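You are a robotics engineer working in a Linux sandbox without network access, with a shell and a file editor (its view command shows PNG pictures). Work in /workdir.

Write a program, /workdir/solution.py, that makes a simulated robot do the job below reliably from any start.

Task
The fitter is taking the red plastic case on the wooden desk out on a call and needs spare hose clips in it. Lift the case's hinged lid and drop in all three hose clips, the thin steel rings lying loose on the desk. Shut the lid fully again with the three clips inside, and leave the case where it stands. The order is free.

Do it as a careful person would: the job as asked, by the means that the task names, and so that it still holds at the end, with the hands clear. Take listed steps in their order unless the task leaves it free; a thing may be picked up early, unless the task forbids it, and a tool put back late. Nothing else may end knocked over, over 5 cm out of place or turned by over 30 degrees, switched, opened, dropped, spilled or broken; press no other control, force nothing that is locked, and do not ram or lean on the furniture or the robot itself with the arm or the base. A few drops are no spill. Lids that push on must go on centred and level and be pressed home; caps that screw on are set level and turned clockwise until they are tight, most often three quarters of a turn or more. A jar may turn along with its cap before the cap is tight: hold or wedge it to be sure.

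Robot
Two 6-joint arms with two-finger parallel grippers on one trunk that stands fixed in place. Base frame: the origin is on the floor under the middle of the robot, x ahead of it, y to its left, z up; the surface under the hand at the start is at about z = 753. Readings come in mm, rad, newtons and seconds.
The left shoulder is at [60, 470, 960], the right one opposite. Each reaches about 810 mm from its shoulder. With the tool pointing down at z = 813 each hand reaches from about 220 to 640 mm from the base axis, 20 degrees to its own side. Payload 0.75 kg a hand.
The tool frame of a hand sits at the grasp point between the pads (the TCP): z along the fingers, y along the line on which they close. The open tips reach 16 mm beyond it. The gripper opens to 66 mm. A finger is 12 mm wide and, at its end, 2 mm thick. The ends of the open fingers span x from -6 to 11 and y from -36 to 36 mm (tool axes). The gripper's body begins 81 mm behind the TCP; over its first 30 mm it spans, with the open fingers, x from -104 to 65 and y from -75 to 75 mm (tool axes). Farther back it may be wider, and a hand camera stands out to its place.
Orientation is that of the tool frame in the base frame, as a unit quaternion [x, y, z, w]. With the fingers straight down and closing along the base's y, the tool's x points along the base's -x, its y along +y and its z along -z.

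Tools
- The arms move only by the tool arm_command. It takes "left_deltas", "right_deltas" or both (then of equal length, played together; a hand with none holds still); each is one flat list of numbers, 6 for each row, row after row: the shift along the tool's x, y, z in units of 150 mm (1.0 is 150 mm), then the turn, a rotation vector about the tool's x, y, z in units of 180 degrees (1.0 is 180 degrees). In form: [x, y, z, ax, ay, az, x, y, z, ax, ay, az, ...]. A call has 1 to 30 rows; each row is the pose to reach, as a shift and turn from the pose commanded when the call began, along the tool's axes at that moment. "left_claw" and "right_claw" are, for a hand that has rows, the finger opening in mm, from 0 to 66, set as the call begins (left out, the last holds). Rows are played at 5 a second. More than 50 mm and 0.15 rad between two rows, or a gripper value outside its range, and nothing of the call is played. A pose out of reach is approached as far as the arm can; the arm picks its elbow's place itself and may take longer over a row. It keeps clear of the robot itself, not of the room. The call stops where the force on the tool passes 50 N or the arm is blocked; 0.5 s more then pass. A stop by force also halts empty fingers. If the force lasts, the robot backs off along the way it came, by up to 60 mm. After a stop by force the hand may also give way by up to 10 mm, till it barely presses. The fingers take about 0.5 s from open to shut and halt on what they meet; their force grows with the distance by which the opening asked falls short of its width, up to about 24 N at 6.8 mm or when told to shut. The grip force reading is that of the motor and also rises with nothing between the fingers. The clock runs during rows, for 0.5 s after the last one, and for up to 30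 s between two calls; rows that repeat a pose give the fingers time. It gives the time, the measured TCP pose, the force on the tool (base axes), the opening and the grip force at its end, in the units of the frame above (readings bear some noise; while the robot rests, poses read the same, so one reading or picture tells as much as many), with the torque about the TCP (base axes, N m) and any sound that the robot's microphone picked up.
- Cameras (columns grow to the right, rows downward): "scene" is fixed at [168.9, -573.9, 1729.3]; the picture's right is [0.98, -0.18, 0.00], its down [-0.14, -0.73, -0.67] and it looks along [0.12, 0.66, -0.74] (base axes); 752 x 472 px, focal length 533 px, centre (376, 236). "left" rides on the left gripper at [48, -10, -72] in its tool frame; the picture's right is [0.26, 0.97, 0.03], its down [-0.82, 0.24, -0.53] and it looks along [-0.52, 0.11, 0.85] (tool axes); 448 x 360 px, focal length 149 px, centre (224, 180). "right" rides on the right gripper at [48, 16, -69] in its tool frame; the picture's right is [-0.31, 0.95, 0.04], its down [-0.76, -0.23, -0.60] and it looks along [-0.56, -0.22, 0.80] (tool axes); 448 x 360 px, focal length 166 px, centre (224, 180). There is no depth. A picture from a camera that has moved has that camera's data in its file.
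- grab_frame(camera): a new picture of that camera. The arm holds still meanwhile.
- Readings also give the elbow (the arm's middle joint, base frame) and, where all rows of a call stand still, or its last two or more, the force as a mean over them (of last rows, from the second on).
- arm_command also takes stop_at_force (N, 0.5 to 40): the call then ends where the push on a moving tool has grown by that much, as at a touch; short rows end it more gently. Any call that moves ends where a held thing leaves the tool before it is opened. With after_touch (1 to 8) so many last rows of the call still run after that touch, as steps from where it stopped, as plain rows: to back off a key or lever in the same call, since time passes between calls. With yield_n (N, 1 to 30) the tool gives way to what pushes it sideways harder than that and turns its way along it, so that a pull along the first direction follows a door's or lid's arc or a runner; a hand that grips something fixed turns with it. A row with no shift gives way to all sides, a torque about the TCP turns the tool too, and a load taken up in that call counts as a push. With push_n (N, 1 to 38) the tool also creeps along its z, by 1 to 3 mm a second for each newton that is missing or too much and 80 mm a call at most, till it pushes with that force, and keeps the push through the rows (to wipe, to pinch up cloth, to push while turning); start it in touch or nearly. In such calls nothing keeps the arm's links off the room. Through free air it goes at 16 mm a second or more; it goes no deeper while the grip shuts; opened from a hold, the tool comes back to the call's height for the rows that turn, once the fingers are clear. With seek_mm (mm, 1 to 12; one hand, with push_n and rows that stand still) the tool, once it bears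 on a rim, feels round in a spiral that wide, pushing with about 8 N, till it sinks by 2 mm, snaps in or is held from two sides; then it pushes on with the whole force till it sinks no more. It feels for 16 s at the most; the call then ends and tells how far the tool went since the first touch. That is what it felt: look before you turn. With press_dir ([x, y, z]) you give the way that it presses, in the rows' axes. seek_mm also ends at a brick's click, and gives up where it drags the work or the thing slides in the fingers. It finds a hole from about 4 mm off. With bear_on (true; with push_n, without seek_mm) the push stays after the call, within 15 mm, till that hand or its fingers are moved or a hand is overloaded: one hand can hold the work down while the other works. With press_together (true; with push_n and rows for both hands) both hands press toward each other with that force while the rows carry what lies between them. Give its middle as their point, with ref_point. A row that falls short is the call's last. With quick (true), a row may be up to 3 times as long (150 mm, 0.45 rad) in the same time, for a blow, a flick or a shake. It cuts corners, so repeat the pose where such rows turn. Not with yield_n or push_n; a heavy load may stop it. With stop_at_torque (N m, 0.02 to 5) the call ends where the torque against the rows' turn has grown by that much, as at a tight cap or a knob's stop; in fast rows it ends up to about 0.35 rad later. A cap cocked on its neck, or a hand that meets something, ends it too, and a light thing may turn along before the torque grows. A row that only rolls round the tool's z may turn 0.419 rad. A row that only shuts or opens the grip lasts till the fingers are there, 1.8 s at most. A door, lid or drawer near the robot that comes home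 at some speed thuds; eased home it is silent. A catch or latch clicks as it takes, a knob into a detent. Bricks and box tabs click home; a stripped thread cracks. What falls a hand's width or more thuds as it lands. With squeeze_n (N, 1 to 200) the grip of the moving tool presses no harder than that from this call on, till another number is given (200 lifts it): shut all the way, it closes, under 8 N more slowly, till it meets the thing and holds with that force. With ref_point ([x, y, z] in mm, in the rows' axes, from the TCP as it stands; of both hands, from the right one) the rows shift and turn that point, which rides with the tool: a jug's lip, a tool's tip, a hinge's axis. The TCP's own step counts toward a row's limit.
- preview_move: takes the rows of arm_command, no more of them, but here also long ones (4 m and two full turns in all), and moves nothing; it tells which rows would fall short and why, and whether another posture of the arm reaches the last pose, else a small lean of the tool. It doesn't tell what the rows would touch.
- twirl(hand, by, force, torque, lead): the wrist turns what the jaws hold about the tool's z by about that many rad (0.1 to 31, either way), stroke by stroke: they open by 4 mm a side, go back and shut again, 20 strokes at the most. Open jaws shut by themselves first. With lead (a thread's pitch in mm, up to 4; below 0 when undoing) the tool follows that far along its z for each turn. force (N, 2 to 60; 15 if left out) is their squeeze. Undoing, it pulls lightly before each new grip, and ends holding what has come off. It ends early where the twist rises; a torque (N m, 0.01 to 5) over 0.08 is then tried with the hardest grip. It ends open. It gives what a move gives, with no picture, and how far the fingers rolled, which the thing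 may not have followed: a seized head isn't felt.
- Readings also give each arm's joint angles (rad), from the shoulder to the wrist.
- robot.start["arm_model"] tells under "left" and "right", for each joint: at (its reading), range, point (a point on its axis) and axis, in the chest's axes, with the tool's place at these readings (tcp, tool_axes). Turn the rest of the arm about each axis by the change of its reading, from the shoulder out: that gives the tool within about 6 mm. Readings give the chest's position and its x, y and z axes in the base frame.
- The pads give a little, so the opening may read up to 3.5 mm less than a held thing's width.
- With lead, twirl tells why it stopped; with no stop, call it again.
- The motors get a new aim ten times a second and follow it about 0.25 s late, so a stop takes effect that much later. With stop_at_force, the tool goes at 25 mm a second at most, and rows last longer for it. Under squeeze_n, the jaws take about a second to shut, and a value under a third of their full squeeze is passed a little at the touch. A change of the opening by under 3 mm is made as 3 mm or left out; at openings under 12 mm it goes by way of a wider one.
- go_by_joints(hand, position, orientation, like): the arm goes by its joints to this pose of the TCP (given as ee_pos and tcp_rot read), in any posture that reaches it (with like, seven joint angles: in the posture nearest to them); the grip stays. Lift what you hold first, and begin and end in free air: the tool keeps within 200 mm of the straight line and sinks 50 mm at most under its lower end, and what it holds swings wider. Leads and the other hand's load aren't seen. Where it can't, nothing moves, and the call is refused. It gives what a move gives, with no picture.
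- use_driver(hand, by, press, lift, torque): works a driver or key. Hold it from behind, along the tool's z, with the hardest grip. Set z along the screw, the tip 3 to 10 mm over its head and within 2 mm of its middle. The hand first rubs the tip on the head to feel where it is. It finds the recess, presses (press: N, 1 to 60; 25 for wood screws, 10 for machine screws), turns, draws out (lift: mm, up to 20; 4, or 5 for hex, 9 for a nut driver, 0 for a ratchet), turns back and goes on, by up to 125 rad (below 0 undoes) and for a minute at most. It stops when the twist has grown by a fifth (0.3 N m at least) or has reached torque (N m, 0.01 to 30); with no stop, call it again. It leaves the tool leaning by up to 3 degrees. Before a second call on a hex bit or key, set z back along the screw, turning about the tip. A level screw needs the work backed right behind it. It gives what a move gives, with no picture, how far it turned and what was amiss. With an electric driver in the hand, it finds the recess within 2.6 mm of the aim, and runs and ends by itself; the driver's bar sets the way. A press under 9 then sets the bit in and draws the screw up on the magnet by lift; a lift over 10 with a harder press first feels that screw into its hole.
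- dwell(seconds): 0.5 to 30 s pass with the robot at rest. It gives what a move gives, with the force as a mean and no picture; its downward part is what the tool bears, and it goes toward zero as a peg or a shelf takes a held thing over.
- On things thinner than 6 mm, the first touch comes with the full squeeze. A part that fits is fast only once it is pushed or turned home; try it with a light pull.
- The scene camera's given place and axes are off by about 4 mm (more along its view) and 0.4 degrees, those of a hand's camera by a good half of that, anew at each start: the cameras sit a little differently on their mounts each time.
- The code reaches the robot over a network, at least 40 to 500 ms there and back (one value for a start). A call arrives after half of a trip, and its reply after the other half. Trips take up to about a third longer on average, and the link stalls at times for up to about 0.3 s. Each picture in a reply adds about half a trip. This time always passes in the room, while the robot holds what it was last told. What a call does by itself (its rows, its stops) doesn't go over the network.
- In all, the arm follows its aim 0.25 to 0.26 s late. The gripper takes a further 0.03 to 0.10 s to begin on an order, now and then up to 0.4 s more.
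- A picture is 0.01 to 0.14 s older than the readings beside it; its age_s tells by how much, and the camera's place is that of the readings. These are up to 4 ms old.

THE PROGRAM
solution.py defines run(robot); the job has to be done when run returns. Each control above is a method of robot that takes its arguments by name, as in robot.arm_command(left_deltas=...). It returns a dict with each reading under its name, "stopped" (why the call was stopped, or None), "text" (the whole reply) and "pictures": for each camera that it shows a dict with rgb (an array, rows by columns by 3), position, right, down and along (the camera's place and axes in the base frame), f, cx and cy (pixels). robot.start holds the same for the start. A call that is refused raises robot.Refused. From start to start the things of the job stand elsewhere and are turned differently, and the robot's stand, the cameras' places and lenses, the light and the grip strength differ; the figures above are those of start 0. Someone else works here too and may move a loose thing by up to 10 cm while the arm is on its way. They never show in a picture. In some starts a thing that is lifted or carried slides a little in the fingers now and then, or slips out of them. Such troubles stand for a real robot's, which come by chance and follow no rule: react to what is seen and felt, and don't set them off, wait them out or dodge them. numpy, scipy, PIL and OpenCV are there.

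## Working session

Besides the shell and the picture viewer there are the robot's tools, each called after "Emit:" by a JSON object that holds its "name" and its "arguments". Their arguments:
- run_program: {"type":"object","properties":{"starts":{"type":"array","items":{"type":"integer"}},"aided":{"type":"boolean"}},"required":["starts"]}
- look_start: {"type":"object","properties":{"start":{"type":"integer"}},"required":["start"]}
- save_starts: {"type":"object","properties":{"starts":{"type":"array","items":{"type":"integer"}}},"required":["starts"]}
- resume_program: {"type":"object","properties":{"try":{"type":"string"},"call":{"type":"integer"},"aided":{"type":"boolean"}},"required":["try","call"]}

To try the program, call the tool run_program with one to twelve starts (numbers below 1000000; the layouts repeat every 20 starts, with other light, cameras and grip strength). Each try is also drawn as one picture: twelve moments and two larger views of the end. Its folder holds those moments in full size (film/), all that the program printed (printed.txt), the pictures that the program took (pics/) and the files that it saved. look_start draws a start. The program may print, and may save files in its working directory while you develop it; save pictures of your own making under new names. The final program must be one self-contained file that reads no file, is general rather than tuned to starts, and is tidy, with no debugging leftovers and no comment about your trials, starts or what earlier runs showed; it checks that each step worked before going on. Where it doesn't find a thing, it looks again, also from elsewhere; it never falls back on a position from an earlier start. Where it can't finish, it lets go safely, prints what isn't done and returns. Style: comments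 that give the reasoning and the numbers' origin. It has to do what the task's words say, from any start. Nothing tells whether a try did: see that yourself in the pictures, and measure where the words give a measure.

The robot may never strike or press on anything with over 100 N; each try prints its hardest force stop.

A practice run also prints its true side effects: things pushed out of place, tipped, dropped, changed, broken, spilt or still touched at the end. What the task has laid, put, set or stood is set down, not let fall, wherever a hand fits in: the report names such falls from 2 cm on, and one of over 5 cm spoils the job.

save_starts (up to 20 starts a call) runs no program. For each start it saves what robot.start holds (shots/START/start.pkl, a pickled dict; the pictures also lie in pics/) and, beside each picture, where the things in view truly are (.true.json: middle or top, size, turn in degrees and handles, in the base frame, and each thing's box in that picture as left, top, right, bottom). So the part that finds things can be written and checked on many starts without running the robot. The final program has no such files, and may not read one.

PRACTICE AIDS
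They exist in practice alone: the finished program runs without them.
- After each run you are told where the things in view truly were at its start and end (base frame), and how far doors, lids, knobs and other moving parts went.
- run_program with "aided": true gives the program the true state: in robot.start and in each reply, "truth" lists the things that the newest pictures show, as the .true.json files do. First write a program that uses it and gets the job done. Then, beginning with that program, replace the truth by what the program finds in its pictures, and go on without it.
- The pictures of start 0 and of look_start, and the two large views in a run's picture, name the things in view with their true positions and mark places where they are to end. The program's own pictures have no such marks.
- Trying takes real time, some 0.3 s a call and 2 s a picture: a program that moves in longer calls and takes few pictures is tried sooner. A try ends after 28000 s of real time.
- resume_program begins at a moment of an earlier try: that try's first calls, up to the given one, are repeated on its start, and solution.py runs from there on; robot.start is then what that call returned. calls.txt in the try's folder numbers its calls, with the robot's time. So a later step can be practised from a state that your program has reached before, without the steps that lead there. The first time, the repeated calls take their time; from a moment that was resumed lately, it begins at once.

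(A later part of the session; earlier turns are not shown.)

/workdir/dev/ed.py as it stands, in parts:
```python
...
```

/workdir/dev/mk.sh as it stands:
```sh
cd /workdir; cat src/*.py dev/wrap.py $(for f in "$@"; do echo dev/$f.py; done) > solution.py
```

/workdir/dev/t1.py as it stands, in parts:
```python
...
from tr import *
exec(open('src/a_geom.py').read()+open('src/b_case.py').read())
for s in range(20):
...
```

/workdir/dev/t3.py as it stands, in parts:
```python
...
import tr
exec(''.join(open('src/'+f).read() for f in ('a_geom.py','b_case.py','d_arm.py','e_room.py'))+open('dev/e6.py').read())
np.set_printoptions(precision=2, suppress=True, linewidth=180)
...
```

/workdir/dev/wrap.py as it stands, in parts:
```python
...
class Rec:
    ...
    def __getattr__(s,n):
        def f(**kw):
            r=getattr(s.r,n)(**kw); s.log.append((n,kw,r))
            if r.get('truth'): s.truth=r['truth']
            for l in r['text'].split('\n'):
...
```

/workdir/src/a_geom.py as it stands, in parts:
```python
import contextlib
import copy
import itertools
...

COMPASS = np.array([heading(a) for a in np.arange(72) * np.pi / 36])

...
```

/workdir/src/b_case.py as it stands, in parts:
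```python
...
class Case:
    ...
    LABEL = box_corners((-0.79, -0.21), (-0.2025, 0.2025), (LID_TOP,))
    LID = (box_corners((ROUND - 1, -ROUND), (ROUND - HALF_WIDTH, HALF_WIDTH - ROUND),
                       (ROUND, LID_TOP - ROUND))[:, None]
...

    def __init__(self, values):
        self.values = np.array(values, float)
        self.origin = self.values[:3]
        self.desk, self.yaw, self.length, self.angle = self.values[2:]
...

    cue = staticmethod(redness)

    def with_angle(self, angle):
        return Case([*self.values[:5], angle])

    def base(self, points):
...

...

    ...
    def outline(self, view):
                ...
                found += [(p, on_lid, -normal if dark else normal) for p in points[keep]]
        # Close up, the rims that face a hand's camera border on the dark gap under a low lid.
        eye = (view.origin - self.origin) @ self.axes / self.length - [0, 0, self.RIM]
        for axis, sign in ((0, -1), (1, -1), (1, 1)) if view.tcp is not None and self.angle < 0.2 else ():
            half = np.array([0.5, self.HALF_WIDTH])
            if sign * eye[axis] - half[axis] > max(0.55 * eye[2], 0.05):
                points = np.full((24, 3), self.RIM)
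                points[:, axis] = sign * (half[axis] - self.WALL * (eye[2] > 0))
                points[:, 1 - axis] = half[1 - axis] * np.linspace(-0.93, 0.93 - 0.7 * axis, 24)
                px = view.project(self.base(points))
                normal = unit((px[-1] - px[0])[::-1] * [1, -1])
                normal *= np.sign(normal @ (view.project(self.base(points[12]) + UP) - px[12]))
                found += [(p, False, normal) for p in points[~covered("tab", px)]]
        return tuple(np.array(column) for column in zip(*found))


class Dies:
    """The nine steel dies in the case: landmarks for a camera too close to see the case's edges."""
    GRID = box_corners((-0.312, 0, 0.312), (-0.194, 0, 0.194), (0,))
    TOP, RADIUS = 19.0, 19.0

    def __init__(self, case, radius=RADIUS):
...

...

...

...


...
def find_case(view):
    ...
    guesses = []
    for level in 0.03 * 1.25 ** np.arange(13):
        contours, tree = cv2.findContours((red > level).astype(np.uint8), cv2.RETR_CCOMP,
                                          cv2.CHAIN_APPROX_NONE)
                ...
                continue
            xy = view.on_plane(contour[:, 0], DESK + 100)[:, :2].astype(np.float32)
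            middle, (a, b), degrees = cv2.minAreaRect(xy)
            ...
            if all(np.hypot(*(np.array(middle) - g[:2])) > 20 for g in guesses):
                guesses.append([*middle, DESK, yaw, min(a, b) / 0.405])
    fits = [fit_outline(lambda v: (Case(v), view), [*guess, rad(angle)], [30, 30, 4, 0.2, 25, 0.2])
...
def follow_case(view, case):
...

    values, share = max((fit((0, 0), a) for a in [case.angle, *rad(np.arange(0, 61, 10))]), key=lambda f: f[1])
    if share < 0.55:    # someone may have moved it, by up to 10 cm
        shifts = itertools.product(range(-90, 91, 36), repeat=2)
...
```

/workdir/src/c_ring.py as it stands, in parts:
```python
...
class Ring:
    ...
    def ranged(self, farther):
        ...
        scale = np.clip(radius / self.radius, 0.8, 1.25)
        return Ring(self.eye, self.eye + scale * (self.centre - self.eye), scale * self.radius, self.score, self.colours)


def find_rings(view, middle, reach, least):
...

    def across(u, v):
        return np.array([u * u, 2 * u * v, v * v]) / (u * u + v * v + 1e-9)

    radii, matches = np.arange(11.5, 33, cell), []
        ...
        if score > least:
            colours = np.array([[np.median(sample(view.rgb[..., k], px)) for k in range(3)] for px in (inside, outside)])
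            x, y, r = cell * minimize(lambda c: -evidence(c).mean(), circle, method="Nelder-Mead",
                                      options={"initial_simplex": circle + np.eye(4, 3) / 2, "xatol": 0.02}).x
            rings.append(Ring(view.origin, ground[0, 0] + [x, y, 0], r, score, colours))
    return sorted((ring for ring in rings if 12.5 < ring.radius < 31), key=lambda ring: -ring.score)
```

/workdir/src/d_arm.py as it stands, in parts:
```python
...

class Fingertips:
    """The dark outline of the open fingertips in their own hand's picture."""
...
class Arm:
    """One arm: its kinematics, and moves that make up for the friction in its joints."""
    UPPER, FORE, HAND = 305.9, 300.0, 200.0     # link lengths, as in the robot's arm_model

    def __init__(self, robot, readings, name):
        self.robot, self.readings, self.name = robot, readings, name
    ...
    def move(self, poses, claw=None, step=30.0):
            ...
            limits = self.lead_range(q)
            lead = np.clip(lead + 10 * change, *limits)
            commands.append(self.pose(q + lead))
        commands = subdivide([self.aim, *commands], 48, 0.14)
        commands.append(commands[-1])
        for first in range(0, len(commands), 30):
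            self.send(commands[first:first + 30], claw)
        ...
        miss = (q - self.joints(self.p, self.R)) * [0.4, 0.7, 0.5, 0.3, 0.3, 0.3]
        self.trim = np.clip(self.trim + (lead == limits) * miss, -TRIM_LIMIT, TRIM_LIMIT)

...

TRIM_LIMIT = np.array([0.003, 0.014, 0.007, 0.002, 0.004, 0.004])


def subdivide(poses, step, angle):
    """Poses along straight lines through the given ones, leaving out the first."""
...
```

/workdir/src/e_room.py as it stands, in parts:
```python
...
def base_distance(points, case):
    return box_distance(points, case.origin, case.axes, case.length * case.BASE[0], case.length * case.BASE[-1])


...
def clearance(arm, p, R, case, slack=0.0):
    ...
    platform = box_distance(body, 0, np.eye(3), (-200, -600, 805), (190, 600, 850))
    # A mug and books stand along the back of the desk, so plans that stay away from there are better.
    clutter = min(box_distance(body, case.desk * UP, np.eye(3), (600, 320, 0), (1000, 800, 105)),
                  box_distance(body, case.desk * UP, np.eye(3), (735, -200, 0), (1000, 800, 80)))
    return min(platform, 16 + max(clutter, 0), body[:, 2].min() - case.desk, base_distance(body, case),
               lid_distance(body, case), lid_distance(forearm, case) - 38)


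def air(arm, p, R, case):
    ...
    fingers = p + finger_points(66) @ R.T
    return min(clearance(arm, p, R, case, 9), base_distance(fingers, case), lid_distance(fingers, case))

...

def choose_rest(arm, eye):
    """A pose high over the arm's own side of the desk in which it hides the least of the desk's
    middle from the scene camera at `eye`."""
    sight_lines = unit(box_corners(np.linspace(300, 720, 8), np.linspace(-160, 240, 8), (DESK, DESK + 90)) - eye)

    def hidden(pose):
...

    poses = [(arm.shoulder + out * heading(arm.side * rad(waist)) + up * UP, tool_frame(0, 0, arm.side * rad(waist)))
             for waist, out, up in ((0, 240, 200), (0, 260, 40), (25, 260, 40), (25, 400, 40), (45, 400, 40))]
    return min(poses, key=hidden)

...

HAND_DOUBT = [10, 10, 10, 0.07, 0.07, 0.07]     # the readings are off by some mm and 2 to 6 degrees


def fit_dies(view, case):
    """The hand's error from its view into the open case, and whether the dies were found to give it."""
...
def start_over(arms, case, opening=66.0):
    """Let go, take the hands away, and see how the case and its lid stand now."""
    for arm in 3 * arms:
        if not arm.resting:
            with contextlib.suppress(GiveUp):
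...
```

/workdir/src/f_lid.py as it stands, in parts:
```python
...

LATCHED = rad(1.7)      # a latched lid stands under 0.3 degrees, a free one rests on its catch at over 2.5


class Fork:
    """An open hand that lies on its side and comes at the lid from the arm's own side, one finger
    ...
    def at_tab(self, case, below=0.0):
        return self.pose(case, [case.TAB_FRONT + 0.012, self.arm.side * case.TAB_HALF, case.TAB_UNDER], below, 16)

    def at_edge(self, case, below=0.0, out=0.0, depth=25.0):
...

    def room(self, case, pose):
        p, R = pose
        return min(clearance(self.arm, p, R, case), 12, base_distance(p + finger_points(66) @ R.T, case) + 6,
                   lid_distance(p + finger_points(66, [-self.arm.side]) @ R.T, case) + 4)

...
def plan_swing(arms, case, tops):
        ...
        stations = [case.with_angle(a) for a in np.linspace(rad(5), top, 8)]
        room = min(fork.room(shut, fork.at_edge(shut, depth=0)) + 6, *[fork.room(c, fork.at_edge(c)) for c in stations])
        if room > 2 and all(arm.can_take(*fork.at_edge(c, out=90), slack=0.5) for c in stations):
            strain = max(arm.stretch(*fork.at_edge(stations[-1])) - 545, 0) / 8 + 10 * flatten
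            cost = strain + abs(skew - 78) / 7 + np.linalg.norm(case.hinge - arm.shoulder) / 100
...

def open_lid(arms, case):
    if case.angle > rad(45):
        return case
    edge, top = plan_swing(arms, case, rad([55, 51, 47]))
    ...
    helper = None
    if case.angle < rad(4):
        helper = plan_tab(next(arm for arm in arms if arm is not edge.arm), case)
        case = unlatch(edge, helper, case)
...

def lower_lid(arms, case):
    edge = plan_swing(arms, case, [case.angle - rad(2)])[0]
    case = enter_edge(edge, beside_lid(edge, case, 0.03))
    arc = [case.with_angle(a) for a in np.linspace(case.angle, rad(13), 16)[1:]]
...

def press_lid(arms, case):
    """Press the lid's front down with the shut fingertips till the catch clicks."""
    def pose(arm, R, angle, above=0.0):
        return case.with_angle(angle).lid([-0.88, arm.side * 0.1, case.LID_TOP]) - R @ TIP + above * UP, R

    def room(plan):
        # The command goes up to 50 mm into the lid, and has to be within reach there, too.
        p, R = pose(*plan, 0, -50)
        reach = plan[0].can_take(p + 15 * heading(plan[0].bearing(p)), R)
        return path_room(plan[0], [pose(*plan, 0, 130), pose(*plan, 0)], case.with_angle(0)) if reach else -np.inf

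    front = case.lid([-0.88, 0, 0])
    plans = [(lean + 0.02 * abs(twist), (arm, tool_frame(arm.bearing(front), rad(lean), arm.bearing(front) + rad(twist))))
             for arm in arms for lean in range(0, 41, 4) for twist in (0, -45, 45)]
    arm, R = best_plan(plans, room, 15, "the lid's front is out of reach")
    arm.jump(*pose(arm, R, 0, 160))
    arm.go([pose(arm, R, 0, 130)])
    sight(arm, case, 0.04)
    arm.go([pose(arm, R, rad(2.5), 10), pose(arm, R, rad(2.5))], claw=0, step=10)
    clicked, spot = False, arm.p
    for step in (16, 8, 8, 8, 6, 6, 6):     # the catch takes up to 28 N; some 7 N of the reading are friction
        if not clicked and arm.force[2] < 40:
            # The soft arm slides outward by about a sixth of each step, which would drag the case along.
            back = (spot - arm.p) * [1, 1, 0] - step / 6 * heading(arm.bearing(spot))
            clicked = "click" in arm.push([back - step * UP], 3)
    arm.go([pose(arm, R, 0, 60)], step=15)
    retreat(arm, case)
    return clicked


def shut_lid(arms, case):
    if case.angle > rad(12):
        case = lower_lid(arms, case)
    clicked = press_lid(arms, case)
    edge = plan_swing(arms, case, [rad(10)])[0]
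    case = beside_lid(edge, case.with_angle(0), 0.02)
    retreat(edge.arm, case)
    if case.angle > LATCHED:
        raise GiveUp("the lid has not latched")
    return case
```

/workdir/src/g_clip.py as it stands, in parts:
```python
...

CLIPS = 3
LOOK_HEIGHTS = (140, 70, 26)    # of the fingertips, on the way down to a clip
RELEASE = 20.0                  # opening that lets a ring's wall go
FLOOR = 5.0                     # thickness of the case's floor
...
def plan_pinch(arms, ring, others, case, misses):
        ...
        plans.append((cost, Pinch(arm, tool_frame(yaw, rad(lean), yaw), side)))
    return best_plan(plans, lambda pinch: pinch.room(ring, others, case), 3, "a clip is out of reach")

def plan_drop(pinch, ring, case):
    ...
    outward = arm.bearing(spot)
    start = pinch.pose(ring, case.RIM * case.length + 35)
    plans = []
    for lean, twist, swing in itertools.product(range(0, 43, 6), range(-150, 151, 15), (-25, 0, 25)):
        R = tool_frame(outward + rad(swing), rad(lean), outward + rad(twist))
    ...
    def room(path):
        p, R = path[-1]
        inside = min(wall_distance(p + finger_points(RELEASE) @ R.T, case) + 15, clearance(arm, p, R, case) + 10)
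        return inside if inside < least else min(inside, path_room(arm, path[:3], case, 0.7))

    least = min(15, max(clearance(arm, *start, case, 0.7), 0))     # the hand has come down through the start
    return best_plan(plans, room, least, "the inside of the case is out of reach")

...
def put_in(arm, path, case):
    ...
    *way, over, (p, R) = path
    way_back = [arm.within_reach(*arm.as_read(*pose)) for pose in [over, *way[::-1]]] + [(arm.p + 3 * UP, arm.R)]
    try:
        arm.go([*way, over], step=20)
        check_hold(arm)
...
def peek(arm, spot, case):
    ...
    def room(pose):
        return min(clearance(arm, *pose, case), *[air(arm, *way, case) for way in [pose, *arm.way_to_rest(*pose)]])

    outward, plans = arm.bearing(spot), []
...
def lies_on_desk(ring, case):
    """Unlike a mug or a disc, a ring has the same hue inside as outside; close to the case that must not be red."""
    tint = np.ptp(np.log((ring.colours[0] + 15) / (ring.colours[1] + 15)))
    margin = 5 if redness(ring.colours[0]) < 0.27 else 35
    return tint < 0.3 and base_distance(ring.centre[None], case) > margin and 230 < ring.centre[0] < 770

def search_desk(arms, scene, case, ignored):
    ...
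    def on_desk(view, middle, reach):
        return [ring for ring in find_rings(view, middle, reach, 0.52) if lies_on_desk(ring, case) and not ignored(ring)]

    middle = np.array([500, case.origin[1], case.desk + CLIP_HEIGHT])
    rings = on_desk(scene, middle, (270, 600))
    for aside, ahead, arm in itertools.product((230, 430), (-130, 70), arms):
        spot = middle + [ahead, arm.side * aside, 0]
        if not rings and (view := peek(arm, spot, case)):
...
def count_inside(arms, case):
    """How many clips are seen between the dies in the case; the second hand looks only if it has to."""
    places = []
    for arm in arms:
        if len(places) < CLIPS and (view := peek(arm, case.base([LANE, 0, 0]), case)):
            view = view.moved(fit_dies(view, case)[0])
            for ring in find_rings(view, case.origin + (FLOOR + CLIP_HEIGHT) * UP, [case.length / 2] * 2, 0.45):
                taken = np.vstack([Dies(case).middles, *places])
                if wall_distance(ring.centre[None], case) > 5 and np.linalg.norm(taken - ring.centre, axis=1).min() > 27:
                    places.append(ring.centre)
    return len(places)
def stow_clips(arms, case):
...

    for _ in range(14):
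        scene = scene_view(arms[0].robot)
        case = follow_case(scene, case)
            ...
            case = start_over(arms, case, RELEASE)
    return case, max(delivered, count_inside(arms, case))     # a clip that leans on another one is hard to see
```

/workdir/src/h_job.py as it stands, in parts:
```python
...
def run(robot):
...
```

View /workdir/dev/m2.png

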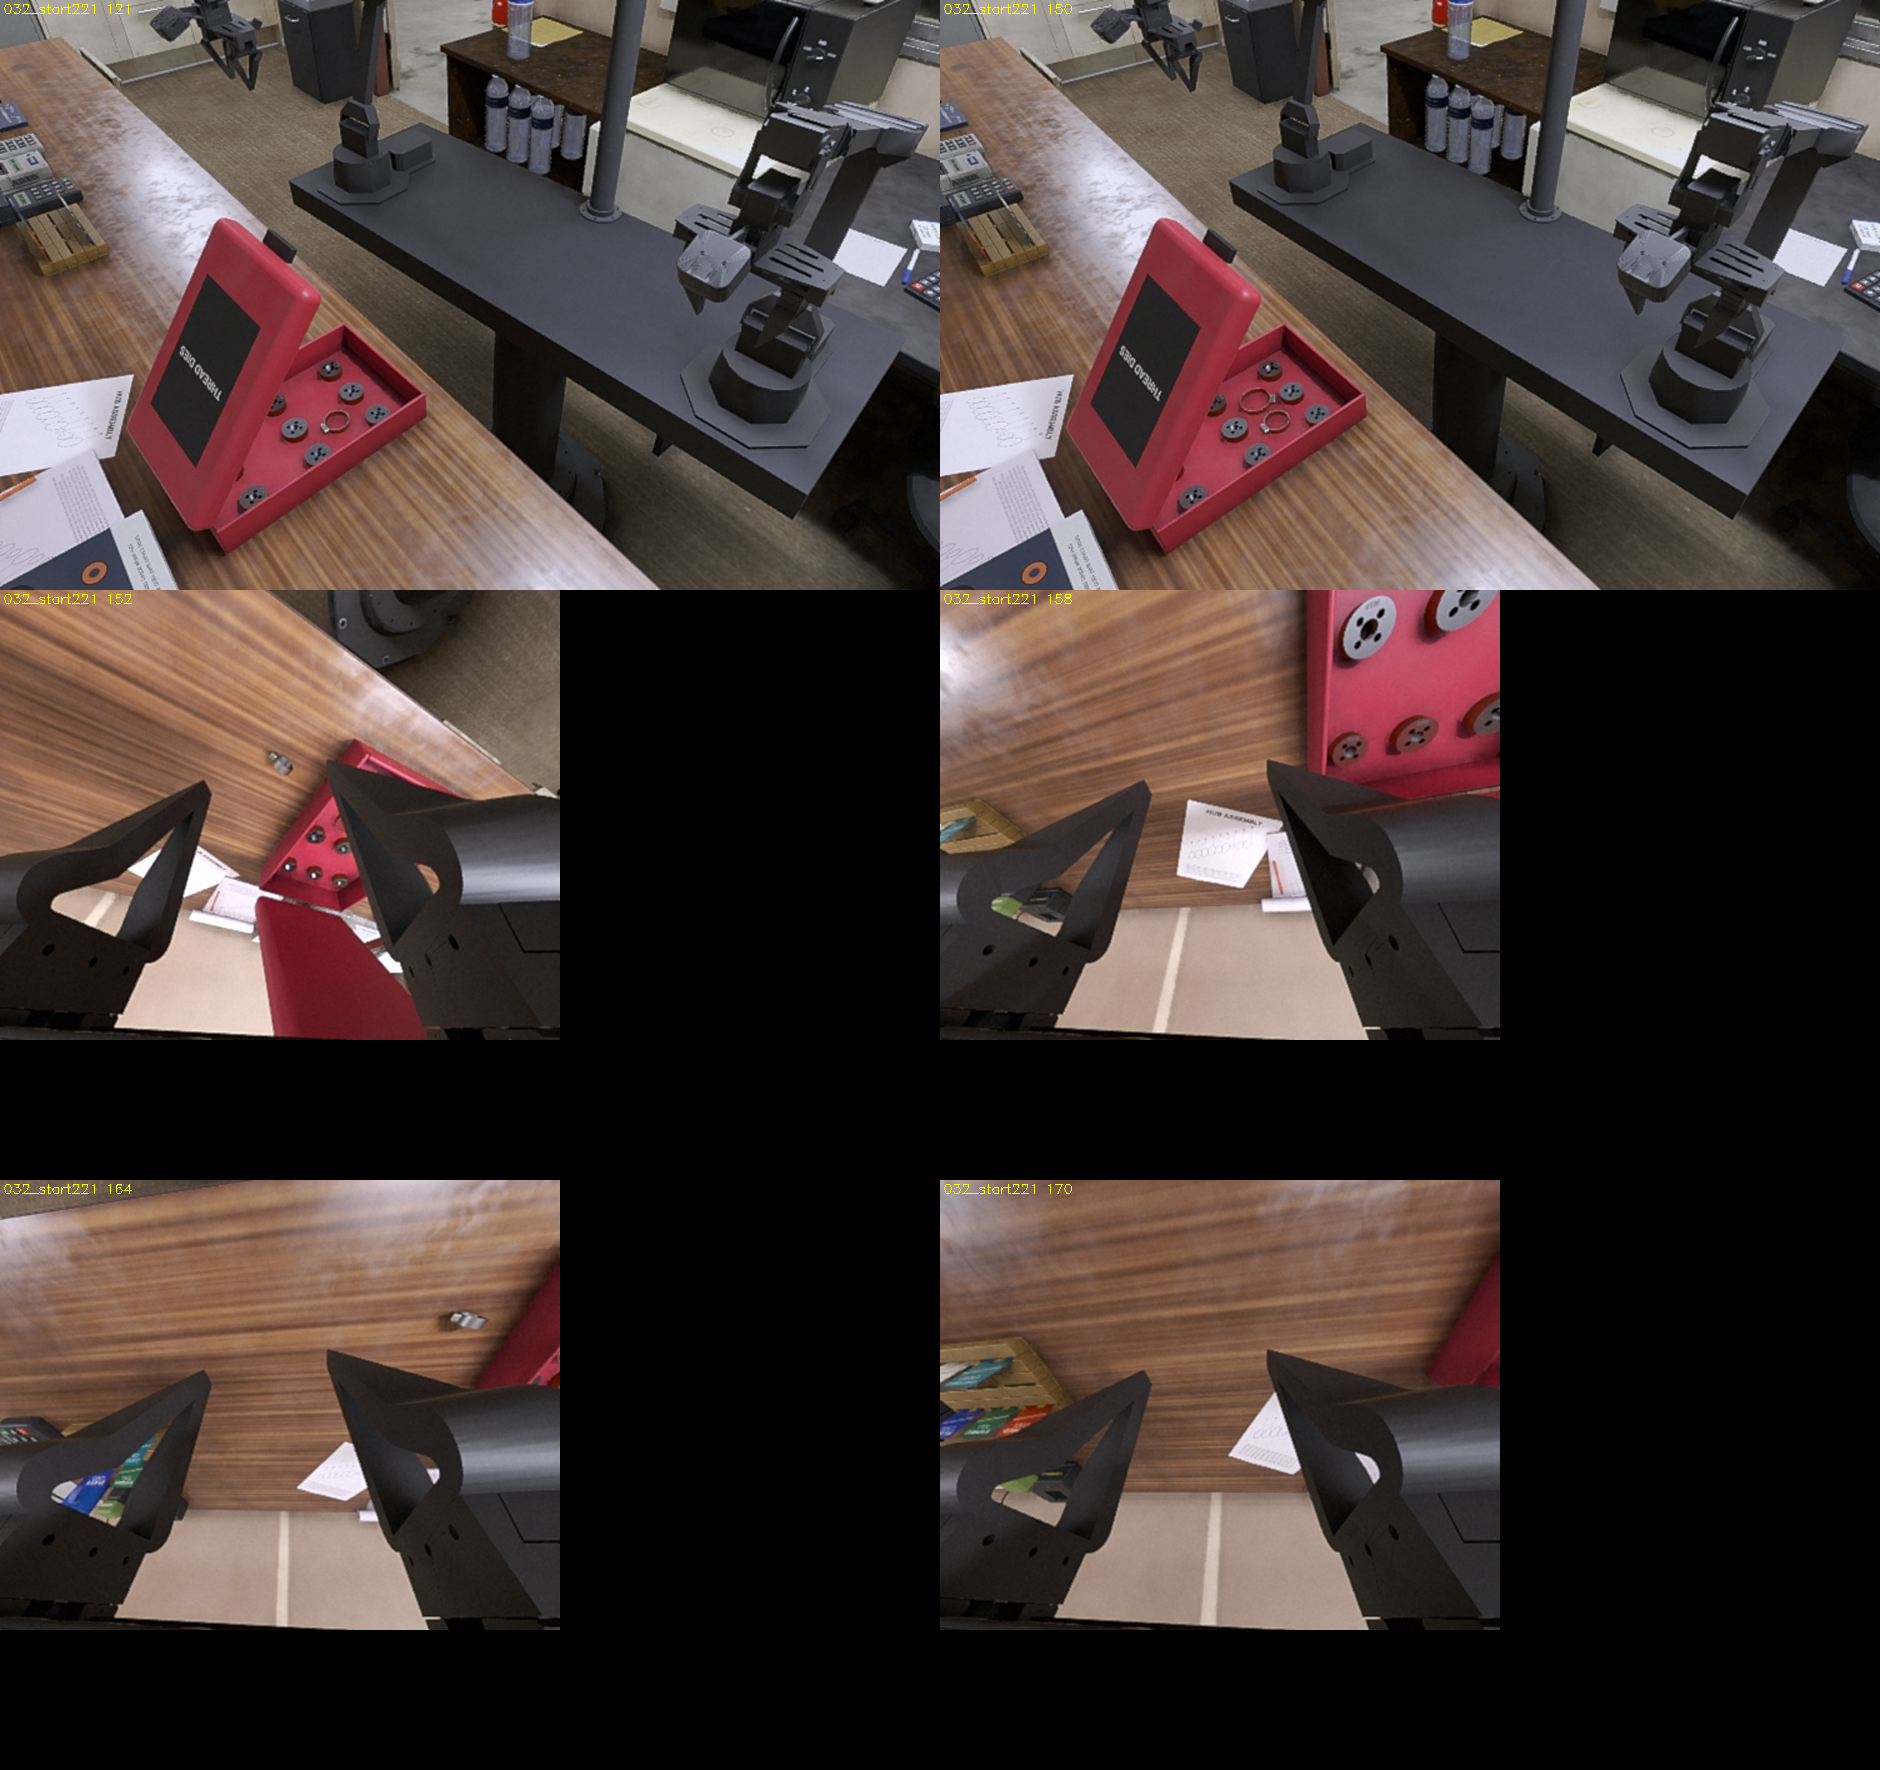

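```bash
cd /workdir; grep -v "^[0-9]* [lr] 0" runs/032_start226/notes.txt | cut -c1-220 | tail -32; echo; grep -B6 -A4 refused runs/032_start213/notes.txt | cut -c1-200; grep -i -n refus runs/032_start213/calls.txt | cut -c1-400
```

```text
64 pick off [ 0.2 -0.8 -2.6] open 2.8
68 INJ slip [399.1 -32.9 850.7]
69 PRINT there is no clip between the fingers; looking again
74 follow 0.87 [ 0.1  0.   0.  -0.   0.  -0. ]
75 rings [468.  41.] r16 0.89; [469. -29.] r16 0.88; [350. 103.] r15 0.85; [356.  34.] r16 0.83; [583. -27.] r16 0.82; [356. -35.] r16 0.79; [ 385. -313.] r19 0.69; [411. -14.] r24 0.65;
82 ring [ 386.2 -312.7  760.5] [ 1.4  0.7 -0.9] r14.4/18.5 sc0.94 tilt [ 0.7 -0.6 -0. ]
90 pick off [-1.1  1.4 -0.5] open 1.8
92 dies 0.92 [-1.   4.6 -0.6] [ 0.8 -0.3  1.3]
99 rings [468.  41.] r16 0.90; [469. -29.] r16 0.88; [350. 103.] r15 0.85; [356.  34.] r16 0.83; [583. -27.] r16 0.82; [356. -35.] r16 0.79; [411. -14.] r24 0.63;
102 rings [366. -42.] r16 0.93; [419. -22.] r23 0.83;
105 rings [309. 239.] r19 0.91; [351.  98.] r16 0.88; [464. 108.] r13 0.69;
112 ring [318.8 242.3 761.3] [ 9.5  3.  -0.2] r19.0/19.2 sc0.81 tilt [-0.2 -2.5 -0.1]
120 pick off [-1.   0.7 -0.2] open 2.1
123 INJ slip [381.3  81.7 854.2]
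124 PRINT there is no clip between the fingers; looking again
129 follow 0.91 [ 0.1  0.   0.   0.   0.  -0.1]
130 rings [468.  41.] r16 0.90; [469. -30.] r16 0.88; [350. 103.] r15 0.85; [356.  34.] r16 0.83; [583. -27.] r16 0.82; [356. -35.] r16 0.79; [392.  90.] r20 0.69; [411. -14.] r24 0.64;
133 rings [366. -42.] r16 0.93; [419. -23.] r23 0.85; [367.  27.] r16 0.65;
136 rings [351.  98.] r16 0.88; [392.  88.] r19 0.85; [464. 108.] r13 0.68;
139 rings [477. -30.] r16 0.76;
142 rings [463.  98.] r15 0.78; [575. 105.] r14 0.59;
145 rings
148 rings
151 rings
154 rings
157 dies 0.90 [-0.5  4.8  0.2] [-0.  -1.1  0.7]
157 rings [364.  31.] r16 0.92; [364. -38.] r16 0.89; [398.  85.] r18 0.87; [472. 105.] r16 0.86; [417. -16.] r23 0.79; [473.  36.] r14 0.77; [475. -33.] r15 0.64; [578. 110.] r15 0.61; [573. -31.] r19 0.58;
160 dies 0.95 [-2.3 -3.   4. ] [-2.1 -1.1 -1.4]
160 rings [358.  98.] r16 0.92; [398.  87.] r19 0.87; [363.  28.] r16 0.87; [474.  35.] r14 0.70; [417. -19.] r24 0.64; [362. -43.] r16 0.58; [475. -36.] r15 0.51;
177 l 1.00 a5.9 err [-1.2 -5.6 -1.4] [-1.1 -1.8  0.2] F [ 15. -22.   6.] [ 3.  1. -6.]
179 PRINT    >> 179 heard: click
188 PRINT Not done: only 2 of the 3 clips are known to be in the case

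28 l 0.95 a0.0 err [-4.2 -3.6 -8.7] [ 3.1 -1.9 -7.4] F [-8.  4.  5.] [  9.  18. -26.]
30 l 0.98 a2.9 err [-5.3 -2.1 -8.9] [ 2.9 -1.3 -7.3] F [-8.  5. 15.] [  5.   7. -16.]
32 l 0.95 a3.6 err [ -5.7  -2.1 -10.1] [ 3.1 -1.6 -7.3] F [-6.  5. 15.] [ -2.  -2. -14.]
34 l 0.97 a3.2 err [ -1.3  -3.  -14.9] [ 3.1 -1.9 -6.8] F [ 9. -3. -8.] [ -0.  -1. -12.]
36 l 0.95 a3.9 err [ -8.   -8.9 -11.1] [ 2.9 -0.9 -7.4] F [ 1. -2.  6.] [  0.  -1. -11.]
38 l 0.95 a3.6 err [-10.1 -10.3 -12.3] [ 3.1 -1.2 -7.3] F [-9.  3.  6.] [ -0.  -0. -12.]
42 PRINT a move of the right arm was refused; looking again
49 follow 0.99 [-7.9 -3.5  0.   3.5  0.   4.8]
52 l 0.92 a4.2 err [-21.7 -13.3 -10.1] [ 2.3 -0.5 -4. ] F [2. 0. 6.] [ 2.  2. -7.]
54 l 0.94 a3.5 err [-24.9 -19.5 -11.6] [ 3.  -0.9 -3.8] F [-8.  3.  8.] [ 2.  2. -7.]
56 l 0.92 a3.6 err [-25.2 -18.8 -10.7] [ 3.  -0.8 -3.9] F [-9.  1.  8.] [ 2.  1. -8.]
```

```bash
cd /workdir; python - <<'E'
import json,glob,collections
c=collections.Counter()
for f in sorted(glob.glob('shots/*/pics/*scene.true.json')):
    t=json.load(open(f))
    t=t if isinstance(t,list) else t.get('things',t)
    for x in t:
        if 'clip' in x['name']:
            c[(x['name'],round(x['size'][2]))]+=1
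print(c); print([x for x in t if 'clip' in x['name']][:1])
E
grep -l "left the tool" runs/*/printed.txt; grep -c thud runs/0{29,30}*/printed.txt | grep -v ":0"
```

```text
Counter({('hose clip', 11): 153, ('hose clip', 10): 69, ('hose clip', 12): 42})
[{'name': 'hose clip', 'centre': [479.0, -280.0, 750.0], 'size': [37.0, 30.0, 10.0], 'yaw': 174.0, 'tilt': 0, 'foot_top_z': [745.0, 755.0], 'box': [335, 387, 352, 408]}]
runs/032_start239/printed.txt
```

```bash
cd /workdir; cp -r src dev/src_before_tidy; awk 'length>110 {print FILENAME":"FNR": "length}' src/*.py | wc -l; awk 'length>110 {print FILENAME":"FNR": "length}' src/*.py | tr '\n' ' '; python -m pyflakes --version; python -m pycodestyle --version; python -m black --version; python --version; python dev/lg.py 032_start213 'range(36,50)'
```

```text
19
src/b_case.py:196: 111 src/c_ring.py:24: 121 src/c_ring.py:69: 121 src/e_room.py:37: 112 src/e_room.py:90: 113 src/e_room.py:99: 117 src/f_lid.py:22: 114 src/f_lid.py:59: 120 src/f_lid.py:208: 114 src/f_lid.py:211: 122 src/g_clip.py:86: 113 src/g_clip.py:156: 113 src/g_clip.py:177: 115 src/g_clip.py:194: 116 src/g_clip.py:203: 121 src/g_clip.py:220: 112 src/g_clip.py:222: 121 src/g_clip.py:255: 111 src/h_job.py:55: 116 Python 3.13.15
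37 arm l 54.4 [404.8 256.  857.4] lead [ 2.8 -0.8  1.8] F [-9.   2.9  5.9]  66.0 0.1 
39 arm l 57.2 [403.1 222.4 856. ] lead [ 2.8 -1.9  2.2] F [-7.7  2.9  6.3]  66.0 0.1 
40 arm r 59.1 [334.2 101.9 862.8] lead [ 1.2  7.5 35.6] F [ 1.7 -0.6 -7.8] 66.0 66.0 0.1 
41 arm r 60.8 [333.1 104.6 837.9] lead [0.1 6.  9.8] F [ -3.8 -10.4   7.2]  66.0 0.0 
42 arm r 63.3 [315.9  81.3 975.7] lead [ 0.9  1.4 31.8] F [ -1.   -0.8 -10.2]  66.0 0.0 
43 arm r 65.2 [315.9  81.3 975.7] lead [ 0.9  1.4 31.8] F [ -1.3   0.6 -10.2] 66.0 66.0 0.2 
44 arm r 66.9 [301.8  55.5 982.6] lead [-2.5  0.9 25.2] F [ 6.2 16.2 -5.8]  66.0 0.2 
45 go_ r 70.8 [ 304.6 -469.9 1150.3] lead  F [ 2.   1.3 -7.7]  66.0 0.1 
46 arm l 72.5 [403.1 222.3 856. ] lead [ 2.8 -1.8  2.2] F [-7.7  3.2  6.4] 66.0 66.0 0.0 
47 arm l 74.8 [398.  281.5 930.5] lead [ 1.1 -0.6 11.2] F [  9.8  -0.8 -10.8]  66.0 0.1 
48 go_ l 77.5 [ 304.5  470.  1150.2] lead  F [ 4.4  1.1 -5.4]  66.0 0.2 
python3.13: No module named pyflakes
python3.13: No module named pycodestyle
python3.13: No module named black
```

```bash
cd /workdir; cat > dev/tidy1.py <<'E'
import sys; sys.path.insert(0,'dev')
from ed import *
sub('a_geom.py','import contextlib\n','''"""Put the three hose clips into the red case and shut its lid.

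1. The scene camera finds the case by fitting a model of it to the edges of the red plastic.
2. One hand lifts the lid's tab, while the other one holds the base down if the catch is stiff.
   The second hand then swings the lid up to about 55 degrees, where its hinge holds it.
3. Each clip is pinched by its wall, carried low, and let go just over the case's floor.
4. The clips inside are counted, and the lid is lowered, pressed home and checked from close by.

The hands truly lie some mm and degrees from where they are read, which is more than this work
allows.  So before each contact the hand's own camera measures where the hand is against the thing.
A step that fails raises GiveUp; the hands then back off, and it is tried again from a fresh look.

Lengths are in mm and angles in rad.  A pose is a pair (p, R): the TCP and the tool's axes.
"""
import contextlib
''')
sub('a_geom.py','COMPASS = np.array([heading(a) for a in np.arange(72) * np.pi / 36])','COMPASS = np.array([heading(a) for a in rad(np.arange(0, 360, 5))])     # a level unit circle')
sub('b_case.py','''    cue = staticmethod(redness)

    def with_angle''','''    def with_angle''')
sub('b_case.py','''
    def __init__(self, values):
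        self.values''','''    cue = staticmethod(redness)

    def __init__(self, values):
        """`values`: x and y of the middle, the desk's height, yaw, length and the lid's angle."""
        self.values''')
sub('b_case.py','''    LID = (box_corners(''','''    # The lid is a box with rounded edges: a small ball round each corner of a smaller box.
    LID = (box_corners(''')
sub('b_case.py','''        # Close up, the rims that face a hand's camera border on the dark gap under a low lid.
        eye = (view.origin - self.origin) @ self.axes / self.length - [0, 0, self.RIM]
        for axis, sign in ((0, -1), (1, -1), (1, 1)) if view.tcp is not None and self.angle < 0.2 else ():
            half = np.array([0.5, self.HALF_WIDTH])
            if sign * eye[axis] - half[axis] > max(0.55 * eye[2], 0.05):
                points = np.full((24, 3), self.RIM)
                points[:, axis] = sign * (half[axis] - self.WALL * (eye[2] > 0))
                points[:, 1 - axis] = half[1 - axis] * np.linspace(-0.93, 0.93 - 0.7 * axis, 24)
                px = view.project(self.base(points))
                normal = unit((px[-1] - px[0])[::-1] * [1, -1])
                normal *= np.sign(normal @ (view.project(self.base(points[12]) + UP) - px[12]))
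                found += [(p, False, normal) for p in points[~covered("tab", px)]]
        return tuple(np.array(column) for column in zip(*found))
''','''        # Close up, the base's rims border on the dark gap under a low lid.
        if view.tcp is not None and self.angle < 0.2:
            for points, px, normal in self.facing_rims(view):
                found += [(p, False, normal) for p in points[~covered("tab", px)]]
        return tuple(np.array(column) for column in zip(*found))

    def facing_rims(self, view):
        """For each wall that faces the camera: points on its rim, their pixels, and which way is up."""
        eye = (view.origin - self.origin) @ self.axes / self.length - [0, 0, self.RIM]
        half = np.array([0.5, self.HALF_WIDTH])
        for axis, sign in ((0, -1), (1, -1), (1, 1)):
            if sign * eye[axis] - half[axis] > max(0.55 * eye[2], 0.05):
                points = np.full((24, 3), self.RIM)
                points[:, axis] = sign * (half[axis] - self.WALL * (eye[2] > 0))
                points[:, 1 - axis] = half[1 - axis] * np.linspace(-0.93, 0.93 - 0.7 * axis, 24)
                px = view.project(self.base(points))
                normal = unit((px[-1] - px[0])[::-1] * [1, -1])
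                upward = view.project(self.base(points[12]) + UP) - px[12]
                yield points, px, normal * np.sign(normal @ upward)
''')
sub('b_case.py','''    GRID = box_corners((-0.312, 0, 0.312), (-0.194, 0, 0.194), (0,))
    TOP, RADIUS = 19.0, 19.0
''','''    GRID = box_corners((-0.312, 0, 0.312), (-0.194, 0, 0.194), (0,))    # in case lengths, off pictures
    TOP, RADIUS = 19.0, 19.0
''')
sub('b_case.py','''    for level in 0.03 * 1.25 ** np.arange(13):
''','''    for level in 0.03 * 1.25 ** np.arange(13):      # which level parts red from wood depends on the light
''')
sub('b_case.py','''            xy = view.on_plane(contour''','''            # The label is a rectangle of about 210 by 145 mm, some 100 mm over the desk.
            xy = view.on_plane(contour''')
sub('b_case.py','min(a, b) / 0.405]','min(a, b) / np.ptp(Case.LABEL[:, 1])]')
sub('b_case.py','''    values, share = max((fit((0, 0), a) for a in [case.angle, *rad(np.arange(0, 61, 10))]), key=lambda f: f[1])
''','''    angles = [case.angle, *rad(np.arange(0, 61, 10))]
    values, share = max((fit((0, 0), angle) for angle in angles), key=lambda f: f[1])
''')
sub('c_ring.py','''        return Ring(self.eye, self.eye + scale * (self.centre - self.eye), scale * self.radius, self.score, self.colours)
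''','''        centre = self.eye + scale * (self.centre - self.eye)
        return Ring(self.eye, centre, scale * self.radius, self.score, self.colours)
''')
sub('c_ring.py','''            colours = np.array([[np.median(sample(view.rgb[..., k], px)) for k in range(3)] for px in (inside, outside)])
            x, y, r = cell * minimize(lambda c: -evidence(c).mean(), circle, method="Nelder-Mead",
                                      options={"initial_simplex": circle + np.eye(4, 3) / 2, "xatol": 0.02}).x
''','''            colours = np.array([[np.median(sample(view.rgb[..., k], pixels)) for k in range(3)]
                                for pixels in (inside, outside)])
            refined = minimize(lambda c: -evidence(c).mean(), circle, method="Nelder-Mead",
                               options={"initial_simplex": circle + np.eye(4, 3) / 2, "xatol": 0.02})
            x, y, r = cell * refined.x
''')
sub('c_ring.py','''    def across(u, v):
''','''    def across(u, v):
        """Weights that pick the picture's curvature in the direction (u, v) out of `ridge`."""
''')
sub('d_arm.py','''TRIM_LIMIT = np.array([0.003, 0.014, 0.007, 0.002, 0.004, 0.004])


''','')
sub('d_arm.py','-TRIM_LIMIT, TRIM_LIMIT','-self.TRIM_LIMIT, self.TRIM_LIMIT')
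sub('d_arm.py','''as in the robot's arm_model
''','''as in the robot's arm_model
    TRIM_LIMIT = np.array([0.003, 0.014, 0.007, 0.002, 0.004, 0.004])   # about half of each lead range
''')
s=open('src/d_arm.py').read(); i=s.index('def subdivide'); fn=s[i:]; s=s[:i]
s=s.replace('class Fingertips:',fn+'class Fingertips:'); open('src/d_arm.py','w').write(s)
sub('d_arm.py','''            lead = np.clip(lead + 10 * change, *limits)
''','''            lead = np.clip(lead + 10 * change, *limits)     # swings over soon after the joint turns round
''')
sub('d_arm.py','''        commands = subdivide([self.aim, *commands], 48, 0.14)
        commands.append(commands[-1])
''','''        commands = subdivide([self.aim, *commands], 48, 0.14)   # a row may be 50 mm and 0.15 rad
        commands.append(commands[-1])                           # the arm is about one row late
''')
sub('e_room.py','''    return box_distance(points, case.origin, case.axes, case.length * case.BASE[0], case.length * case.BASE[-1])
''','''    return box_distance(points, case.origin, case.axes, *(case.length * case.BASE[[0, -1]]))
''')
sub('e_room.py','''    # A mug and books stand along the back of the desk, so plans that stay away from there are better.
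''','''    # Office things stand along the back of the desk.  Coming near them lowers a plan's merit, no more.
''')
sub('e_room.py','''               lid_distance(body, case), lid_distance(forearm, case) - 38)
''','''               lid_distance(body, case), lid_distance(forearm, case) - 38)     # half the forearm's thickness
''')
sub('e_room.py','''    return min(clearance(arm, p, R, case, 9), base''','''    return min(clearance(arm, p, R, case, slack=9), base''')
sub('e_room.py','''def choose_rest(arm, eye):''','''# ---------------------------------------------------------------- looking and backing off

HAND_DOUBT = [10, 10, 10, 0.07, 0.07, 0.07]     # the readings are off by some mm and 2 to 6 degrees
LATCHED = rad(1.7)      # a latched lid stands under 0.3 degrees, a free one rests on its catch at over 2.5


def choose_rest(arm, eye):''')
sub('e_room.py','''HAND_DOUBT = [10, 10, 10, 0.07, 0.07, 0.07]     # the readings are off by some mm and 2 to 6 degrees


def fit_dies''','def fit_dies')
sub('f_lid.py','''LATCHED = rad(1.7)      # a latched lid stands under 0.3 degrees, a free one rests on its catch at over 2.5


''','')
sub('e_room.py','''    sight_lines = unit(box_corners(np.linspace(300, 720, 8), np.linspace(-160, 240, 8), (DESK, DESK + 90)) - eye)
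''','''    middle = box_corners(np.linspace(300, 720, 8), np.linspace(-160, 240, 8), (DESK, DESK + 90))
    sight_lines = unit(middle - eye)
''')
sub('e_room.py','''    poses = [(arm.shoulder + out * heading(arm.side * rad(waist)) + up * UP, tool_frame(0, 0, arm.side * rad(waist)))
             for waist, out, up in ((0, 240, 200), (0, 260, 40), (25, 260, 40), (25, 400, 40), (45, 400, 40))]
''','''    poses = []
    for degrees, out, up in ((0, 240, 200), (0, 260, 40), (25, 260, 40), (25, 400, 40), (45, 400, 40)):
        waist = arm.side * rad(degrees)
        poses.append((arm.shoulder + out * heading(waist) + up * UP, tool_frame(0, 0, waist)))
''')
sub('e_room.py','''    for arm in 3 * arms:
''','''    for arm in 3 * arms:        # in turns, since one hand may be in the other's way
''')
sub('f_lid.py','''        return self.pose(case, [case.TAB_FRONT + 0.012, self.arm.side * case.TAB_HALF, case.TAB_UNDER], below, 16)
''','''        corner = [case.TAB_FRONT + 0.012, self.arm.side * case.TAB_HALF, case.TAB_UNDER]
        return self.pose(case, corner, below, 16)
''')
sub('f_lid.py','''        room = min(fork.room(shut, fork.at_edge(shut, depth=0)) + 6, *[fork.room(c, fork.at_edge(c)) for c in stations])
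''','''        room = min(fork.room(shut, fork.at_edge(shut, depth=0)) + 6,
                   *[fork.room(c, fork.at_edge(c)) for c in stations])
''')
sub('f_lid.py','''    def room(self, case, pose):
        p, R = pose
''','''    def room(self, case, pose):
        """Room in mm round the hand and its upper finger; 12 covers the error left after a look."""
        p, R = pose
''')
sub('f_lid.py','''def open_lid(arms, case):
''','''def open_lid(arms, case):
    """At 55 degrees the lid leaves the front of the case free, and its edge is still within reach."""
''')
sub('f_lid.py','''    if case.angle < rad(4):
''','''    if case.angle < rad(4):     # the gap at the edge is too narrow for a finger
''')
sub('f_lid.py','''def lower_lid(arms, case):
''','''def lower_lid(arms, case):
    """Take the lid down its arc and ease it onto its catch."""
''')
between('f_lid.py','def press_lid',None,'''def press_lid(arms, case):
    """Press the lid's front down with the shut fingertips till the catch clicks."""
    def pose(arm, R, angle, above=0.0):
        return case.with_angle(angle).lid([-0.88, arm.side * 0.1, case.LID_TOP]) - R @ TIP + above * UP, R

    def room(plan):
        # The command goes up to 50 mm into the lid, and has to be within reach there, too.
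        p, R = pose(*plan, 0, -50)
        if not plan[0].can_take(p + 15 * heading(plan[0].bearing(p)), R):
            return -np.inf
        return path_room(plan[0], [pose(*plan, 0, 130), pose(*plan, 0)], case.with_angle(0))

    plans = []
    for arm, lean, twist in itertools.product(arms, range(0, 41, 4), (0, -45, 45)):
        outward = arm.bearing(case.lid([-0.88, 0, 0]))
        plans.append((lean + 0.02 * abs(twist), (arm, tool_frame(outward, rad(lean), outward + rad(twist)))))
    arm, R = best_plan(plans, room, 15, "the lid's front is out of reach")
    arm.jump(*pose(arm, R, 0, 160))
    arm.go([pose(arm, R, 0, 130)])
    sight(arm, case, 0.04)
    arm.go([pose(arm, R, rad(2.5), 10), pose(arm, R, rad(2.5))], claw=0, step=10)
    spot = arm.p
    for step in (16, 8, 8, 8, 6, 6, 6):
        # The soft arm slides outward by about a sixth of each step, which would drag the case along.
        back = (spot - arm.p) * [1, 1, 0] - step / 6 * heading(arm.bearing(spot))
        # The catch takes up to 28 N; some 7 N of the reading are friction.
        if "click" in arm.push([back - step * UP], 3) or arm.force[2] >= 40:
            break
    arm.go([pose(arm, R, 0, 60)], step=15)
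    retreat(arm, case)


def shut_lid(arms, case):
    """Lower and latch the lid, then check from beside it that the seam is closed."""
    if case.angle > rad(12):
        case = lower_lid(arms, case)
    press_lid(arms, case)
    edge = plan_swing(arms, case, [rad(10)])[0]
    case = beside_lid(edge, case.with_angle(0), 0.02)
    retreat(edge.arm, case)
    if case.angle > LATCHED:
        raise GiveUp("the lid has not latched")
    return case


''')
sub('g_clip.py','''        inside = min(wall_distance(p + finger_points(RELEASE) @ R.T, case) + 15, clearance(arm, p, R, case) + 10)
''','''        fingers = p + finger_points(RELEASE) @ R.T
        # Less room will do at the end, since the hand looks into the case before it goes down.
        inside = min(wall_distance(fingers, case) + 15, clearance(arm, p, R, case) + 10)
''')
sub('g_clip.py','''    least = min(15, max(clearance(arm, *start, case, 0.7), 0))     # the hand has come down through the start
    return best''','''    return best''')
sub('g_clip.py','''    start = pinch.pose(ring, case.RIM * case.length + 35)
''','''    start = pinch.pose(ring, case.RIM * case.length + 35)
    least = np.clip(clearance(arm, *start, case, 0.7), 0, 15)   # the hand has come down through the start
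''')
sub('g_clip.py','''    way_back = [arm.within_reach(*arm.as_read(*pose)) for pose in [over, *way[::-1]]] + [(arm.p + 3 * UP, arm.R)]
''','''    way_back = [arm.within_reach(*arm.as_read(*pose)) for pose in [over, *way[::-1]]]
    way_back.append((arm.p + 3 * UP, arm.R))
''')
sub('g_clip.py','''        return min(clearance(arm, *pose, case), *[air(arm, *way, case) for way in [pose, *arm.way_to_rest(*pose)]])
''','''        way = [pose, *arm.way_to_rest(*pose)]
        return min(clearance(arm, *pose, case), *[air(arm, *passed, case) for passed in way])
''')
sub('g_clip.py','''    """Unlike a mug or a disc, a ring has the same hue inside as outside; close to the case that must not be red."""
''','''    """Unlike a mug or a disc, a ring has the same hue inside as outside.
    Close to the case that hue must not be red, or the ring is in the case already."""
''')
sub('g_clip.py','''        return [ring for ring in find_rings(view, middle, reach, 0.52) if lies_on_desk(ring, case) and not ignored(ring)]

    middle = np.array([500, case.origin[1], case.desk + CLIP_HEIGHT])
    rings = on_desk(scene, middle, (270, 600))
''','''        return [ring for ring in find_rings(view, middle, reach, 0.52)
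                if lies_on_desk(ring, case) and not ignored(ring)]

    middle = np.array([(NEAR + FAR) / 2, case.origin[1], case.desk + CLIP_HEIGHT])
    rings = on_desk(scene, middle, ((FAR - NEAR) / 2, 600))
''')
sub('g_clip.py','230 < ring.centre[0] < 770','NEAR < ring.centre[0] < FAR')
sub('g_clip.py','''CLIPS = 3
''','''CLIPS = 3
NEAR, FAR = 230, 770            # the strip of desk (x) from the robot's platform to the end of its reach
''')
sub('g_clip.py','''            for ring in find_rings(view, case.origin + (FLOOR + CLIP_HEIGHT) * UP, [case.length / 2] * 2, 0.45):
                taken = np.vstack([Dies(case).middles, *places])
                if wall_distance(ring.centre[None], case) > 5 and np.linalg.norm(taken - ring.centre, axis=1).min() > 27:
''','''            for ring in find_rings(view, middle, [case.length / 2] * 2, 0.45):
                # Middles of different things are at least two radii of the smallest ring apart.
                apart = np.linalg.norm(np.vstack([Dies(case).middles, *places]) - ring.centre, axis=1)
                if wall_distance(ring.centre[None], case) > 5 and apart.min() > 27:
''')
sub('g_clip.py','''    places = []
''','''    middle, places = case.origin + (FLOOR + CLIP_HEIGHT) * UP, []
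''')
sub('g_clip.py','''    return case, max(delivered, count_inside(arms, case))     # a clip that leans on another one is hard to see
''','''    # A clip that leans on another one is hard to see, so those let go inside the case count as well.
    return case, max(delivered, count_inside(arms, case))
''')
sub('g_clip.py','''    for _ in range(14):
''','''    for _ in range(4 * CLIPS + 2):      # four goes at each clip, and two for false sightings
''')
sub('h_job.py','''    print("Not done: " + "; ".join(undone.values()) if undone else "The clips are in the case and its lid is shut.")
''','''    if undone:
        print(f"Not done: {'; '.join(undone.values())}.")
    else:
        print("The clips are in the case and its lid is shut.")
''')
E
python dev/tidy1.py && awk 'length>110 {print FILENAME":"FNR": "length}' src/*.py; python dev/smoke.py 030_start219; tail -c 200 src/d_arm.py | cat -A | tail -5; tail -c 100 src/h_job.py | cat -A
```

```text
The clips are in the case and its lid is shut.
  shift, share = fit_outline(lambda s: (tips, View(shifted(s))), np.zeros(3), [3, 3, 3])$
            self.camera_shift = shift * (share > 0.85)$
        return View(shifted(self.camera_shift), hand)$
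$
$
join(undone.values())}.")$
    else:$
        print("The clips are in the case and its lid is shut.")$
```

```bash
cd /workdir; python - <<'E'
import sys; sys.path.insert(0,'dev')
from ed import *
sub('dev/wrap.py',"            r=getattr(s.r,n)(**kw); s.log.append((n,kw,r))\n","            try: r=getattr(s.r,n)(**kw)\n            except s.Refused as e: print('   >> REFUSED',len(s.log),n,str(e)[:300]); raise\n            s.log.append((n,kw,r))\n")
E
sh dev/mk.sh full; python -c "import ast;ast.parse(open('solution.py').read())"; df -h . | tail -1
```

```text
/dev/vda        252G  4.8G   77G   6% /
```

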